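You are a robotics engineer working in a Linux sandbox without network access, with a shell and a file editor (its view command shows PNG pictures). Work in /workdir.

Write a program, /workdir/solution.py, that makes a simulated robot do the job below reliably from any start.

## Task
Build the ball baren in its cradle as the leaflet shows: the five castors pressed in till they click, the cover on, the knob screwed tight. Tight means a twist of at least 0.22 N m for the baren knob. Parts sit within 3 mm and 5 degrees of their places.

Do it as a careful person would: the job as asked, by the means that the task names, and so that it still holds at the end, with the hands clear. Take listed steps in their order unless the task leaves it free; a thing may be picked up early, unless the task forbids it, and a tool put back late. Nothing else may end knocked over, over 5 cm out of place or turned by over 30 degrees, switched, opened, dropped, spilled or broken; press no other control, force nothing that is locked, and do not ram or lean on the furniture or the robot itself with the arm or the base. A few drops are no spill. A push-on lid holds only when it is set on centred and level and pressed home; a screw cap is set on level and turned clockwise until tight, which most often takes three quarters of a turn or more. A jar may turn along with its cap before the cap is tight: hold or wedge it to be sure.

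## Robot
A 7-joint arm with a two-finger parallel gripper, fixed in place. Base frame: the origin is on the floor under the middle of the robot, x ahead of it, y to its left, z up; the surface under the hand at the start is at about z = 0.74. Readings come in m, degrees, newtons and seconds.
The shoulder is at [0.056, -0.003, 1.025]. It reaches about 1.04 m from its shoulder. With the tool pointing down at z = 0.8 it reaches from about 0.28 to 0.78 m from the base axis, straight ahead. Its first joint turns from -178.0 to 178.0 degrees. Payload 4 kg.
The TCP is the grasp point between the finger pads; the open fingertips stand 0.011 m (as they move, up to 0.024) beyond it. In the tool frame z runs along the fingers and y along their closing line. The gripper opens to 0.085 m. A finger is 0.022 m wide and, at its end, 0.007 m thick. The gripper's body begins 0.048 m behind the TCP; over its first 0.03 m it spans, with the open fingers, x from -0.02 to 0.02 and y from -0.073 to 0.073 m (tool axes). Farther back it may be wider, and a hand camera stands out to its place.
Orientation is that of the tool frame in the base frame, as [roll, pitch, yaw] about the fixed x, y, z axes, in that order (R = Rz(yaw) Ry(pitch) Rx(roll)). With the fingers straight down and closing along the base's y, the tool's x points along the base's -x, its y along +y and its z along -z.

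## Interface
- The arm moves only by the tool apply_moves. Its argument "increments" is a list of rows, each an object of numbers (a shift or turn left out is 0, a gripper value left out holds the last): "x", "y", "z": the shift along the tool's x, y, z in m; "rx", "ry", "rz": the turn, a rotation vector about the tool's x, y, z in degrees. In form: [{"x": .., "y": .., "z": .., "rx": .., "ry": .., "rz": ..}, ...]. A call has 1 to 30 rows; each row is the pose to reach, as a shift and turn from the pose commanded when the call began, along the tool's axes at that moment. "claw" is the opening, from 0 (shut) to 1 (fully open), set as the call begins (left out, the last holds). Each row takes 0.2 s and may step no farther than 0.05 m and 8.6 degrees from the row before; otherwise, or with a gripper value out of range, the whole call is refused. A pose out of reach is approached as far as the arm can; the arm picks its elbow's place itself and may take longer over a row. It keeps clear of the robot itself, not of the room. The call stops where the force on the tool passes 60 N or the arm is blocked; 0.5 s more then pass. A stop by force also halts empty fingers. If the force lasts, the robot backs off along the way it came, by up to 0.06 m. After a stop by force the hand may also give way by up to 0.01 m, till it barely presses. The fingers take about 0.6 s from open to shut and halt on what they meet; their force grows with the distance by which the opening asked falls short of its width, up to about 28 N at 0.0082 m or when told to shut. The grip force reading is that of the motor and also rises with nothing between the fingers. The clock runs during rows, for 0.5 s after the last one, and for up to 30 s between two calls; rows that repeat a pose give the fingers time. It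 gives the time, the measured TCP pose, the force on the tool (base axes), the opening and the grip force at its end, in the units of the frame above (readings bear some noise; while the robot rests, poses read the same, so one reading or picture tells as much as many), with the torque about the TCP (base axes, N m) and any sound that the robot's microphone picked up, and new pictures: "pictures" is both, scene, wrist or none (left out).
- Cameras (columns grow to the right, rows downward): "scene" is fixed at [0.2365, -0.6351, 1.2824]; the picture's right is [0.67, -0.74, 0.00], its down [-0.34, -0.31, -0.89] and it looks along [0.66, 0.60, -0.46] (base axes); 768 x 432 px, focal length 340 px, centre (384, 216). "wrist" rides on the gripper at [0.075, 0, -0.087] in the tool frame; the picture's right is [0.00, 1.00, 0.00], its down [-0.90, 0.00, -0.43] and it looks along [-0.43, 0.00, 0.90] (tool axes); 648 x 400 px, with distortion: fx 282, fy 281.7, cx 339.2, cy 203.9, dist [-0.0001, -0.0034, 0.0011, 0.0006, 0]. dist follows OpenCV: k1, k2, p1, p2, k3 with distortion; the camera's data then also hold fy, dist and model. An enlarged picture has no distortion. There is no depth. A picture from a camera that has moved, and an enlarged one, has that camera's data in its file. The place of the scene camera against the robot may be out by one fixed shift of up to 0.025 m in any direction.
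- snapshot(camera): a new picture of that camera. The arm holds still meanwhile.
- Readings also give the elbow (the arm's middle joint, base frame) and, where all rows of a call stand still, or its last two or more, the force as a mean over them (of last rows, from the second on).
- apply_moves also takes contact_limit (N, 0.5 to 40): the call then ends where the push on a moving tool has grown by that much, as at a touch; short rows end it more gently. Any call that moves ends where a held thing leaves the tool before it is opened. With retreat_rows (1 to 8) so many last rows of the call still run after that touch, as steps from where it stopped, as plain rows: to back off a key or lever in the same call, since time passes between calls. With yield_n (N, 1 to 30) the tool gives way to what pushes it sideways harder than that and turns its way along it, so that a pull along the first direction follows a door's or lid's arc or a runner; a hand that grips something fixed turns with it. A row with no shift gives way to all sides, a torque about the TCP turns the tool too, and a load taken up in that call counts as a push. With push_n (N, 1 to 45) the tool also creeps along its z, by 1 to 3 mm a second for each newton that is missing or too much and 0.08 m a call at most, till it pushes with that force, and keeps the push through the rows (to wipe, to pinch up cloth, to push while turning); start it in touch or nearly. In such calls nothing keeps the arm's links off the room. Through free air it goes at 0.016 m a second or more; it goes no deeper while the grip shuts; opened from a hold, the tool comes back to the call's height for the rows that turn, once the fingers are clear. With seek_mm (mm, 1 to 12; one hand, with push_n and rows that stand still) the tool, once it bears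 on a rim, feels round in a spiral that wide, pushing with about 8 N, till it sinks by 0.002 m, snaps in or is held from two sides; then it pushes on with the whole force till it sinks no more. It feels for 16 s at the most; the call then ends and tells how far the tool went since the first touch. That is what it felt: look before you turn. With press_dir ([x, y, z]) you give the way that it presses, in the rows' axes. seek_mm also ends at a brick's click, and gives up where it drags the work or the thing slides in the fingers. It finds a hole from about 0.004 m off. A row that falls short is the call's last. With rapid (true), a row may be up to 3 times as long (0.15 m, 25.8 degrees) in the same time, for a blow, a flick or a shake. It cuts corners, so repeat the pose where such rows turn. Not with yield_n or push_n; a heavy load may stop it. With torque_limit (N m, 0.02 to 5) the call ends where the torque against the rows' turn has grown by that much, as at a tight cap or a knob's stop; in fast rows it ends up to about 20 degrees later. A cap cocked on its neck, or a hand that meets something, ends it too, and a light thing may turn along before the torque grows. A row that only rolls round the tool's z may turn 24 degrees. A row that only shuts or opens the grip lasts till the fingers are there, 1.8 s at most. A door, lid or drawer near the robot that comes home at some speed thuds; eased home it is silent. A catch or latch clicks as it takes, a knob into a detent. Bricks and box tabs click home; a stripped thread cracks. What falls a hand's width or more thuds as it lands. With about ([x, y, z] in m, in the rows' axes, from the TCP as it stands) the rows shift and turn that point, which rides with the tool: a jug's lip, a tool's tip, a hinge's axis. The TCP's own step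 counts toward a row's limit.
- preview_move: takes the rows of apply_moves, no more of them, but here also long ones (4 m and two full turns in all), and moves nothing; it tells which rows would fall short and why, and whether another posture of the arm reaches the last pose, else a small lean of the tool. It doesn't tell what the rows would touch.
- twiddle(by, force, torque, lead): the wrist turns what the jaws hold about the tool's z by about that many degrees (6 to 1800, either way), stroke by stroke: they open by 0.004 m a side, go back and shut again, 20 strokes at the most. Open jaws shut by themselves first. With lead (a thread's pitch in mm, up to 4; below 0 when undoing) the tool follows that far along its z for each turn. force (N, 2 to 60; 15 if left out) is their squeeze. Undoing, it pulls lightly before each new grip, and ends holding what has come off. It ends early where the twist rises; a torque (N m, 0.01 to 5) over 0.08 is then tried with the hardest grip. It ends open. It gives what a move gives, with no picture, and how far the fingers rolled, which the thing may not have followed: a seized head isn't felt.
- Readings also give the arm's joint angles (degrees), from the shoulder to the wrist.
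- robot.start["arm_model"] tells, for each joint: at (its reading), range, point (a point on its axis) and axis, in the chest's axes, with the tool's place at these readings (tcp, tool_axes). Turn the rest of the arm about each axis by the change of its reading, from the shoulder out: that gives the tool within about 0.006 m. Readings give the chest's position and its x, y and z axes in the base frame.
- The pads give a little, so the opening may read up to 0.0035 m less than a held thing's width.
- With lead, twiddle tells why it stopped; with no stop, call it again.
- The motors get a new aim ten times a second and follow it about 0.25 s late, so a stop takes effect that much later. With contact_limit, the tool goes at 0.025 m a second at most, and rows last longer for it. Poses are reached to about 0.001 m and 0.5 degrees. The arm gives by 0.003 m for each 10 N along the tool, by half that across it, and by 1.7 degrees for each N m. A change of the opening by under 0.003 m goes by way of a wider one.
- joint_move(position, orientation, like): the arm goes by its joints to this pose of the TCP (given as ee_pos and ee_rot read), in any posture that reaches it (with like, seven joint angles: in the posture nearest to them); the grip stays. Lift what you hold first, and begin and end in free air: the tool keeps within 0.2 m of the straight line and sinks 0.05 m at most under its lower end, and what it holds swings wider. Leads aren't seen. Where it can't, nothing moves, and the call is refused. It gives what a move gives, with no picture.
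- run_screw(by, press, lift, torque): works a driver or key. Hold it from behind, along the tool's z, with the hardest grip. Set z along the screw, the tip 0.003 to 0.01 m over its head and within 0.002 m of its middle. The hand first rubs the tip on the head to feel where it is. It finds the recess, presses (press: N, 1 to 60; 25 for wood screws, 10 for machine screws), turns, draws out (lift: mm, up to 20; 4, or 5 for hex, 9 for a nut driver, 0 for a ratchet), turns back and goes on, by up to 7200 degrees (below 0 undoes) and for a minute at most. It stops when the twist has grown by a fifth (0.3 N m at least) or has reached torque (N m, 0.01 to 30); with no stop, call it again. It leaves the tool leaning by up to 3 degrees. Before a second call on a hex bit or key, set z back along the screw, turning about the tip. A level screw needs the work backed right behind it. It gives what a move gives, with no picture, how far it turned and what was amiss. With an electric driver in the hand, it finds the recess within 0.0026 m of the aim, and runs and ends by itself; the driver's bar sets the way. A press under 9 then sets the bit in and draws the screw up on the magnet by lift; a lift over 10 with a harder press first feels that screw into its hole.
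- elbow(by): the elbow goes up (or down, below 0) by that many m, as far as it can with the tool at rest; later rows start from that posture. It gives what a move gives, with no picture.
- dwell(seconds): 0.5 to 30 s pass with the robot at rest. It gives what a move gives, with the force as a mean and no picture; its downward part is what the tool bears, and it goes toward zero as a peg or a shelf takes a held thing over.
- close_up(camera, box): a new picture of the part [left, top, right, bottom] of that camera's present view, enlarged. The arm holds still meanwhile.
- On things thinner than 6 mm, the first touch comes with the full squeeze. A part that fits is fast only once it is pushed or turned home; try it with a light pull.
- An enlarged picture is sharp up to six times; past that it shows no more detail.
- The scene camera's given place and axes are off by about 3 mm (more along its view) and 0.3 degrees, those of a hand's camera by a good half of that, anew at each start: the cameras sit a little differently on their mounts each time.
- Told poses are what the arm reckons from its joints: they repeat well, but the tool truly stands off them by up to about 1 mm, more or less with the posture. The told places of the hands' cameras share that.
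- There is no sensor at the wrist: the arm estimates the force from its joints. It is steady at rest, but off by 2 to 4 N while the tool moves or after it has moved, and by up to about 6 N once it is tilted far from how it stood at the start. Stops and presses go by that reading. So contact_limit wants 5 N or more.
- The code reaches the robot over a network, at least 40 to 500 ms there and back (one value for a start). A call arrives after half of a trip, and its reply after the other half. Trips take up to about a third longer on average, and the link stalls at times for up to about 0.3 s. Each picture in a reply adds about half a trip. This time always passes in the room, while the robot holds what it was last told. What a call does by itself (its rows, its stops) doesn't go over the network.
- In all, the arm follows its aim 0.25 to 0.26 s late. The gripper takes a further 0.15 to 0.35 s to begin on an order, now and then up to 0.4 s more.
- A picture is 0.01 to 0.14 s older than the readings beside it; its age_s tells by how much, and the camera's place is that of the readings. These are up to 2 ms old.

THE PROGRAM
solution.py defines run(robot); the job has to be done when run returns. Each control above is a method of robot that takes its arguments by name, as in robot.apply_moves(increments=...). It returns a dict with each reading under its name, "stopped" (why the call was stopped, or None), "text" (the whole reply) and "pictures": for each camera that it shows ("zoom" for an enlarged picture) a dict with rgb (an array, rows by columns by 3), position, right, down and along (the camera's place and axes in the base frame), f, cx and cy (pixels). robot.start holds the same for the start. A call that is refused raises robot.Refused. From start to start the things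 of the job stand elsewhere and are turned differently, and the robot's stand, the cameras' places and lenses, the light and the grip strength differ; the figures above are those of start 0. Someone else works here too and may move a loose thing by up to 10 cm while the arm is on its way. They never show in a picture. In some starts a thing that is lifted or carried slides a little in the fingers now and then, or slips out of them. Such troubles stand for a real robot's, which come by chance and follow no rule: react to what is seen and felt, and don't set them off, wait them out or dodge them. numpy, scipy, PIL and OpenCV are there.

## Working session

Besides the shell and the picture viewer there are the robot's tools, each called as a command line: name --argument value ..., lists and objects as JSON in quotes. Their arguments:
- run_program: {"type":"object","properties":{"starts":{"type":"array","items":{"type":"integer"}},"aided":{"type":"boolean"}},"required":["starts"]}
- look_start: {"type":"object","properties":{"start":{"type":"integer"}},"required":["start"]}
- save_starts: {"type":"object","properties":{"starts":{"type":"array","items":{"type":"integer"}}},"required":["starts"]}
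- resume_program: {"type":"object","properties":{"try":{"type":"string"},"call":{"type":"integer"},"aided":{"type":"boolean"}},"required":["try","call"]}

Start 0 reads:
time: 0.0
ee_pos: [0.3128, -0.3372, 1.0747]
ee_rot: [-179.9, 0.0, -180.0]
ft_force: [0.0, 0.0, 0.0]
moment: [0.0, 0.0, 0.0]
opening: 0.0852
grasp_force: 0.0
joint angles: [-53.2, 15.2, 0.2, 83.4, 0.0, 81.4, -126.7]
elbow: [0.1219, -0.0911, 1.4309]
chest position: [0.0, -0.0, 1.0249]
chest axes: [[1.0, 0.0004, 0.0], [-0.0004, 1.0, 0.0], [0.0, 0.0, 1.0]]
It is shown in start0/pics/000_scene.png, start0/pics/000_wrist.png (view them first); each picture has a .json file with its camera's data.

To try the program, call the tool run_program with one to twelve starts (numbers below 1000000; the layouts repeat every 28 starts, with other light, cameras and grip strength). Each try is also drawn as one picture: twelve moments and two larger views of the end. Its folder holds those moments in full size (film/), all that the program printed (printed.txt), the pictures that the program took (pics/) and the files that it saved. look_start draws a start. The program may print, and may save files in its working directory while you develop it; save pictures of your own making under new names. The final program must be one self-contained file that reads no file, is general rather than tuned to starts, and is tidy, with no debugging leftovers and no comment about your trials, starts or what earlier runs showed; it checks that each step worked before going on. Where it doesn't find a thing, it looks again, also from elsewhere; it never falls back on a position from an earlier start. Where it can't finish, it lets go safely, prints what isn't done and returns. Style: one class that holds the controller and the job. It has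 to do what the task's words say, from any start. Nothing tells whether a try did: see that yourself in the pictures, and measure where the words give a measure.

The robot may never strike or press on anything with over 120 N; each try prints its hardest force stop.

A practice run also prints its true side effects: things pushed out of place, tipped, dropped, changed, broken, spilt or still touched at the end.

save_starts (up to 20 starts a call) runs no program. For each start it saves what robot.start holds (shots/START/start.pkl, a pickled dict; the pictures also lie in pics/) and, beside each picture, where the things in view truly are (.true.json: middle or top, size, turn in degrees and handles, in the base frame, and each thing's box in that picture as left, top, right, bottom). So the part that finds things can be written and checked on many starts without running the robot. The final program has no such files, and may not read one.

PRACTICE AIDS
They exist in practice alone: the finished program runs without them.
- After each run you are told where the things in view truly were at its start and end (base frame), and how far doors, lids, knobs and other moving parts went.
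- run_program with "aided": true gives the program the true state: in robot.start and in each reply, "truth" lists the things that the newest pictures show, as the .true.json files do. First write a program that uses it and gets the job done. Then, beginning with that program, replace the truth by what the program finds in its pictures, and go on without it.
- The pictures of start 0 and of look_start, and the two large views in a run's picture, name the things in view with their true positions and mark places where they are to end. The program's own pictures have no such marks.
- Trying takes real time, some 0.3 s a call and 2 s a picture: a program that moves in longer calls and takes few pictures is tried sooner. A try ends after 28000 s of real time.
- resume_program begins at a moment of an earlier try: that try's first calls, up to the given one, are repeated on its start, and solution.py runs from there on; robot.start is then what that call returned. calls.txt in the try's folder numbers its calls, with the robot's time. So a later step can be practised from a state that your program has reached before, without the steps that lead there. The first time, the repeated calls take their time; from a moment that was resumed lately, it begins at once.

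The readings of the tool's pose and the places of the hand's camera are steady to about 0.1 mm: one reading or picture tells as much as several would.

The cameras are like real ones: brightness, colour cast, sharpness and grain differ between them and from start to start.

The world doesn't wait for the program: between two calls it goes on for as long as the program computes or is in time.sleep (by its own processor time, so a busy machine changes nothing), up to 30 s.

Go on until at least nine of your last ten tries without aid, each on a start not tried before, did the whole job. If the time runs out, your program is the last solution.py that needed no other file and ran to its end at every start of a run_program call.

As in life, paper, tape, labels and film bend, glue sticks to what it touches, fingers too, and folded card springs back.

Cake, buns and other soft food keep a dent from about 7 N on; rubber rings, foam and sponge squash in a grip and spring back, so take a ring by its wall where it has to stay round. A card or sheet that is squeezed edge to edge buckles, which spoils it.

```bash
cd /workdir && ls -laR . | head -50 && cat start0/pics/*.json
```

```text
.:
total 16
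drwxr-xr-x  4 agent agent 4096 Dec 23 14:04 .
drwxr-xr-x 22 root  root  4096 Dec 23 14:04 ..
drwxr-xr-x  2 agent agent 4096 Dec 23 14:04 pics
drwxr-xr-x  3 agent agent 4096 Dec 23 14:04 start0

./pics:
total 8
drwxr-xr-x 2 agent agent 4096 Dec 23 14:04 .
drwxr-xr-x 4 agent agent 4096 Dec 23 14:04 ..

./start0:
total 12
drwxr-xr-x 3 agent agent 4096 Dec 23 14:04 .
drwxr-xr-x 4 agent agent 4096 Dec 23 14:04 ..
drwxr-xr-x 2 agent agent 4096 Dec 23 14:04 pics

./start0/pics:
total 728
drwxr-xr-x 2 agent agent   4096 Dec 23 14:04 .
drwxr-xr-x 3 agent agent   4096 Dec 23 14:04 ..
-rw-r--r-- 1 agent agent    195 Jan  1  1970 000_scene.json
-rw-r--r-- 1 agent agent 465272 Jan  1  1970 000_scene.png
-rw-r--r-- 1 agent agent    277 Jan  1  1970 000_wrist.json
-rw-r--r-- 1 agent agent 261722 Jan  1  1970 000_wrist.png
{"position": [0.2365, -0.6351, 1.2824], "right": [0.6702, -0.7422, 0.0], "down": [-0.34, -0.307, -0.8889], "along": [0.6597, 0.5957, -0.4581], "f": 340.3, "cx": 384.0, "cy": 216.0, "age_s": 0.08}{"position": [0.2379, -0.3379, 1.1615], "right": [-0.0001, 1.0, -0.0026], "down": [0.9027, 0.0012, 0.4302], "along": [0.4302, -0.0023, -0.9027], "f": 282.0, "cx": 339.2, "cy": 203.9, "fy": 281.7, "dist": [-0.0001, -0.0034, 0.0011, 0.0006, 0], "model": "radial", "age_s": 0.015}
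```

View /workdir/start0/pics/000_scene.png

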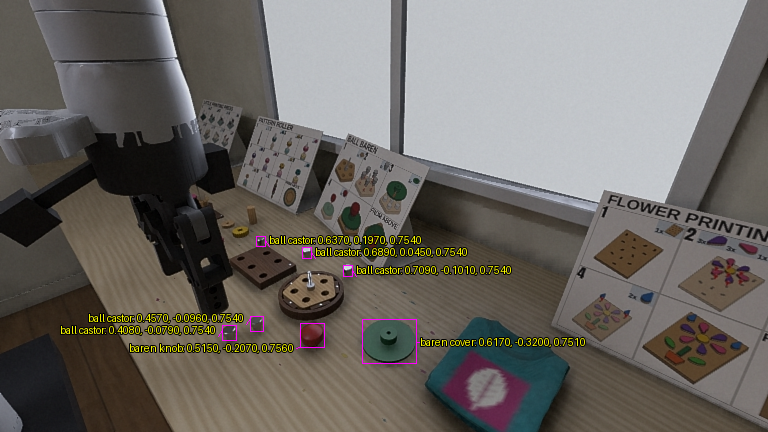

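View /workdir/start0/pics/000_wrist.png

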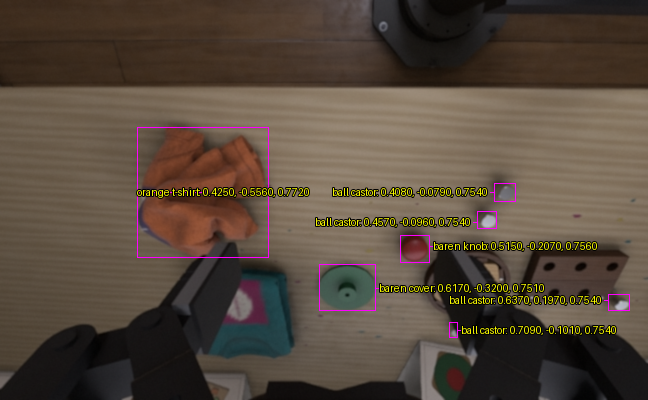

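save_starts --starts '[0,1,2,3,4,5,6,7,8,9,10,11,12,13]'

```text
shots/0: start.pkl, pics/000_scene.true.json, pics/000_wrist.true.json
shots/1: start.pkl, pics/000_scene.true.json, pics/000_wrist.true.json
shots/2: start.pkl, pics/000_scene.true.json, pics/000_wrist.true.json
shots/3: start.pkl, pics/000_scene.true.json, pics/000_wrist.true.json
shots/4: start.pkl, pics/000_scene.true.json, pics/000_wrist.true.json
shots/5: start.pkl, pics/000_scene.true.json, pics/000_wrist.true.json
shots/6: start.pkl, pics/000_scene.true.json, pics/000_wrist.true.json
shots/7: start.pkl, pics/000_scene.true.json, pics/000_wrist.true.json
shots/8: start.pkl, pics/000_scene.true.json, pics/000_wrist.true.json
shots/9: start.pkl, pics/000_scene.true.json, pics/000_wrist.true.json
shots/10: start.pkl, pics/000_scene.true.json, pics/000_wrist.true.json
shots/11: start.pkl, pics/000_scene.true.json, pics/000_wrist.true.json
shots/12: start.pkl, pics/000_scene.true.json, pics/000_wrist.true.json
shots/13: start.pkl, pics/000_scene.true.json, pics/000_wrist.true.json
```

```bash
cd /workdir && nproc && free -g && python3 -c "import sys,numpy,scipy,cv2,PIL;print(sys.version,numpy.__version__,scipy.__version__,cv2.__version__,PIL.__version__)"; pip list 2>/dev/null | head -60; which gcc g++ clang
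```

```text
2
               total        used        free      shared  buff/cache   available
Mem:               3           0           3           0           0           3
Swap:              0           0           0
3.13.15 (main, Aug  5 2026, 12:25:43) [GCC 15.3.0] 2.3.5 1.16.1 4.12.0 12.3.0which: no gcc in (/usr/local/sbin:/usr/local/bin:/usr/sbin:/usr/bin:/sbin:/bin)
which: no g++ in (/usr/local/sbin:/usr/local/bin:/usr/sbin:/usr/bin:/sbin:/bin)
which: no clang in (/usr/local/sbin:/usr/local/bin:/usr/sbin:/usr/bin:/sbin:/bin)
```

save_starts --starts '[14,15,16,17,18,19,20,21,22,23,24,25,26,27]'

```text
shots/14: start.pkl, pics/000_scene.true.json, pics/000_wrist.true.json
shots/15: start.pkl, pics/000_scene.true.json, pics/000_wrist.true.json
shots/16: start.pkl, pics/000_scene.true.json, pics/000_wrist.true.json
shots/17: start.pkl, pics/000_scene.true.json, pics/000_wrist.true.json
shots/18: start.pkl, pics/000_scene.true.json, pics/000_wrist.true.json
shots/19: start.pkl, pics/000_scene.true.json, pics/000_wrist.true.json
shots/20: start.pkl, pics/000_scene.true.json, pics/000_wrist.true.json
shots/21: start.pkl, pics/000_scene.true.json, pics/000_wrist.true.json
shots/22: start.pkl, pics/000_scene.true.json, pics/000_wrist.true.json
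shots/23: start.pkl, pics/000_scene.true.json, pics/000_wrist.true.json
shots/24: start.pkl, pics/000_scene.true.json, pics/000_wrist.true.json
shots/25: start.pkl, pics/000_scene.true.json, pics/000_wrist.true.json
shots/26: start.pkl, pics/000_scene.true.json, pics/000_wrist.true.json
shots/27: start.pkl, pics/000_scene.true.json, pics/000_wrist.true.json
```

```bash
cd /workdir && ls -R shots/0 && cat shots/0/pics/*.true.json && python3 -c "
import pickle
d=pickle.load(open('shots/0/start.pkl','rb'))
for k,v in d.items():
    if k=='pictures':
        for c,p in v.items():
            print(c,{kk:(vv if kk!='rgb' else vv.shape) for kk,vv in p.items()})
    else: print(k,v)
"
```

```text
shots/0:
pics
start.pkl

shots/0/pics:
000_scene.json
000_scene.png
000_scene.true.json
000_wrist.json
000_wrist.png
000_wrist.true.json
{"time_s": 0.0, "things": [{"name": "baren cover", "centre": [0.617, -0.32, 0.751], "size": [0.108, 0.108, 0.022], "yaw": 99.0, "tilt": 0, "foot_top_z": [0.74, 0.762], "box": [362, 319, 416, 363]}, {"name": "ball castor", "centre": [0.689, 0.045, 0.754], "size": [0.024, 0.024, 0.027], "yaw": -115.0, "tilt": 0, "foot_top_z": [0.74, 0.767], "box": [302, 247, 311, 258]}, {"name": "ball castor", "centre": [0.637, 0.197, 0.754], "size": [0.024, 0.024, 0.027], "yaw": 177.0, "tilt": 0, "foot_top_z": [0.74, 0.767], "box": [256, 236, 265, 246]}, {"name": "ball castor", "centre": [0.408, -0.079, 0.754], "size": [0.024, 0.024, 0.027], "yaw": 120.0, "tilt": 0, "foot_top_z": [0.74, 0.767], "box": [222, 325, 236, 340]}, {"name": "ball castor", "centre": [0.709, -0.101, 0.754], "size": [0.024, 0.024, 0.027], "yaw": -26.0, "tilt": 0, "foot_top_z": [0.74, 0.767], "box": [343, 265, 352, 276]}, {"name": "ball castor", "centre": [0.457, -0.096, 0.754], "size": [0.024,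 0.024, 0.027], "yaw": -134.0, "tilt": 0, "foot_top_z": [0.74, 0.767], "box": [250, 316, 263, 331]}, {"name": "baren knob", "centre": [0.515, -0.207, 0.756], "size": [0.046, 0.046, 0.033], "yaw": 154.0, "tilt": 0, "foot_top_z": [0.74, 0.773], "box": [300, 323, 324, 347]}, {"name": "orange t-shirt", "centre": [0.425, -0.556, 0.772], "corners": [[0.314, -0.59, 0.744], [0.511, -0.633, 0.745], [0.492, -0.48, 0.745], [0.325, -0.481, 0.743]], "top_z": 0.852, "own_corners": [[0.457, -0.577, 0.741], [0.457, -0.558, 0.743], [0.409, -0.465, 0.741], [0.489, -0.617, 0.746]], "lies_open": 0.21, "neck": [0.314, -0.59, 0.744]}]}{"time_s": 0.0, "things": [{"name": "baren cover", "centre": [0.617, -0.32, 0.751], "size": [0.108, 0.108, 0.022], "yaw": 99.0, "tilt": 0, "foot_top_z": [0.74, 0.762], "box": [319, 264, 375, 310]}, {"name": "ball castor", "centre": [0.689, 0.045, 0.754], "size": [0.024, 0.024, 0.027], "yaw": -115.0, "tilt": 0, "foot_top_z": [0.74, 0.767]}, {"name": "ball castor", "centre": [0.637, 0.197, 0.754], "size": [0.024, 0.024, 0.027], "yaw": 177.0, "tilt": 0, "foot_top_z": [0.74, 0.767], "box": [608, 294, 629, 310]}, {"name": "ball castor", "centre": [0.408, -0.079, 0.754], "size": [0.024, 0.024, 0.027], "yaw": 120.0, "tilt": 0, "foot_top_z": [0.74, 0.767], "box": [494, 183, 515, 201]}, {"name": "ball castor", "centre": [0.709, -0.101, 0.754], "size": [0.024, 0.024, 0.027], "yaw": -26.0, "tilt": 0, "foot_top_z": [0.74, 0.767], "box": [449, 322, 457, 337]}, {"name": "ball castor", "centre": [0.457, -0.096, 0.754], "size": [0.024, 0.024, 0.027], "yaw": -134.0, "tilt": 0, "foot_top_z": [0.74, 0.767], "box": [477, 211, 496, 228]}, {"name": "baren knob", "centre": [0.515, -0.207, 0.756], "size": [0.046, 0.046, 0.033], "yaw": 154.0, "tilt": 0, "foot_top_z": [0.74, 0.773], "box":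 [400, 235, 429, 262]}, {"name": "orange t-shirt", "centre": [0.425, -0.556, 0.772], "corners": [[0.314, -0.59, 0.744], [0.511, -0.633, 0.745], [0.492, -0.48, 0.745], [0.325, -0.481, 0.743]], "top_z": 0.852, "own_corners": [[0.457, -0.577, 0.741], [0.457, -0.558, 0.743], [0.409, -0.465, 0.741], [0.489, -0.617, 0.746]], "lies_open": 0.21, "neck": [0.314, -0.59, 0.744], "box": [137, 127, 268, 257]}]}stopped None
text time: 0.0
ee_pos: [0.3128, -0.3372, 1.0747]
ee_rot: [-179.9, 0.0, -180.0]
ft_force: [0.0, 0.0, 0.0]
moment: [0.0, 0.0, 0.0]
opening: 0.0852
grasp_force: 0.0
joint angles: [-53.2, 15.2, 0.2, 83.4, 0.0, 81.4, -126.7]
elbow: [0.1219, -0.0911, 1.4309]
chest position: [0.0, -0.0, 1.0249]
chest axes: [[1.0, 0.0004, 0.0], [-0.0004, 1.0, 0.0], [0.0, 0.0, 1.0]]
time 0.0
ee_pos [0.3128, -0.3372, 1.0747]
ee_rot [-179.9, 0.0, -180.0]
ft_force [0.0, 0.0, 0.0]
moment [0.0, 0.0, 0.0]
opening 0.0852
grasp_force 0.0
joint angles [-53.2, 15.2, 0.2, 83.4, 0.0, 81.4, -126.7]
elbow [0.1219, -0.0911, 1.4309]
chest position [0.0, -0.0, 1.0249]
chest axes [[1.0, 0.0004, 0.0], [-0.0004, 1.0, 0.0], [0.0, 0.0, 1.0]]
scene {'position': array([ 0.2365, -0.6351,  1.2824]), 'right': array([ 0.6702, -0.7422,  0.    ]), 'down': array([-0.34  , -0.307 , -0.8889]), 'along': array([ 0.6597,  0.5957, -0.4581]), 'f': 340.3, 'cx': 384.0, 'cy': 216.0, 'age_s': 0.08, 'rgb': (432, 768, 3)}
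wrist {'position': array([ 0.2379, -0.3379,  1.1615]), 'right': array([-1.0e-04,  1.0e+00, -2.6e-03]), 'down': array([0.9027, 0.0012, 0.4302]), 'along': array([ 0.4302, -0.0023, -0.9027]), 'f': 282.0, 'cx': 339.2, 'cy': 203.9, 'fy': 281.7, 'dist': array([-0.0001, -0.0034,  0.0011,  0.0006,  0.    ]), 'model': 'radial', 'age_s': 0.015, 'rgb': (400, 648, 3)}
arm_model {'at': [-53.18, 15.18, 0.17, 83.36, 0.03, 81.38, -126.69], 'range': [[-175.0, 175.0], [-126.0, 126.0], [-175.0, 175.0], [2.0, 145.0], [-175.0, 175.0], [-117.0, 117.0], [-175.0, 175.0]], 'point': [[0.06, 0.0, -0.1284], [0.0557, -0.0032, 0.0], [0.0836, -0.0511, 0.203], [0.1218, -0.0915, 0.4061], [0.2499, -0.253, 0.3751], [0.3126, -0.3369, 0.3594], [0.3127, -0.3372, 0.1919]], 'axis': [[0.0, 0.0, 1.0], [0.8005, 0.5993, 0.0], [-0.157, 0.2097, -0.9651], [0.8022, 0.5971, -0.0008], [-0.5904, 0.7933, 0.1485], [0.8021, 0.5972, -0.0013], [0.0002, 0.0019, 1.0]], 'slides': [False, False, False, False, False, False, False], 'tcp': [0.3127, -0.3374, 0.0499], 'tool_axes': [[-1.0, 0.0004, 0.0002], [0.0004, 1.0, -0.0019], [-0.0002, -0.0019, -1.0]]}
```

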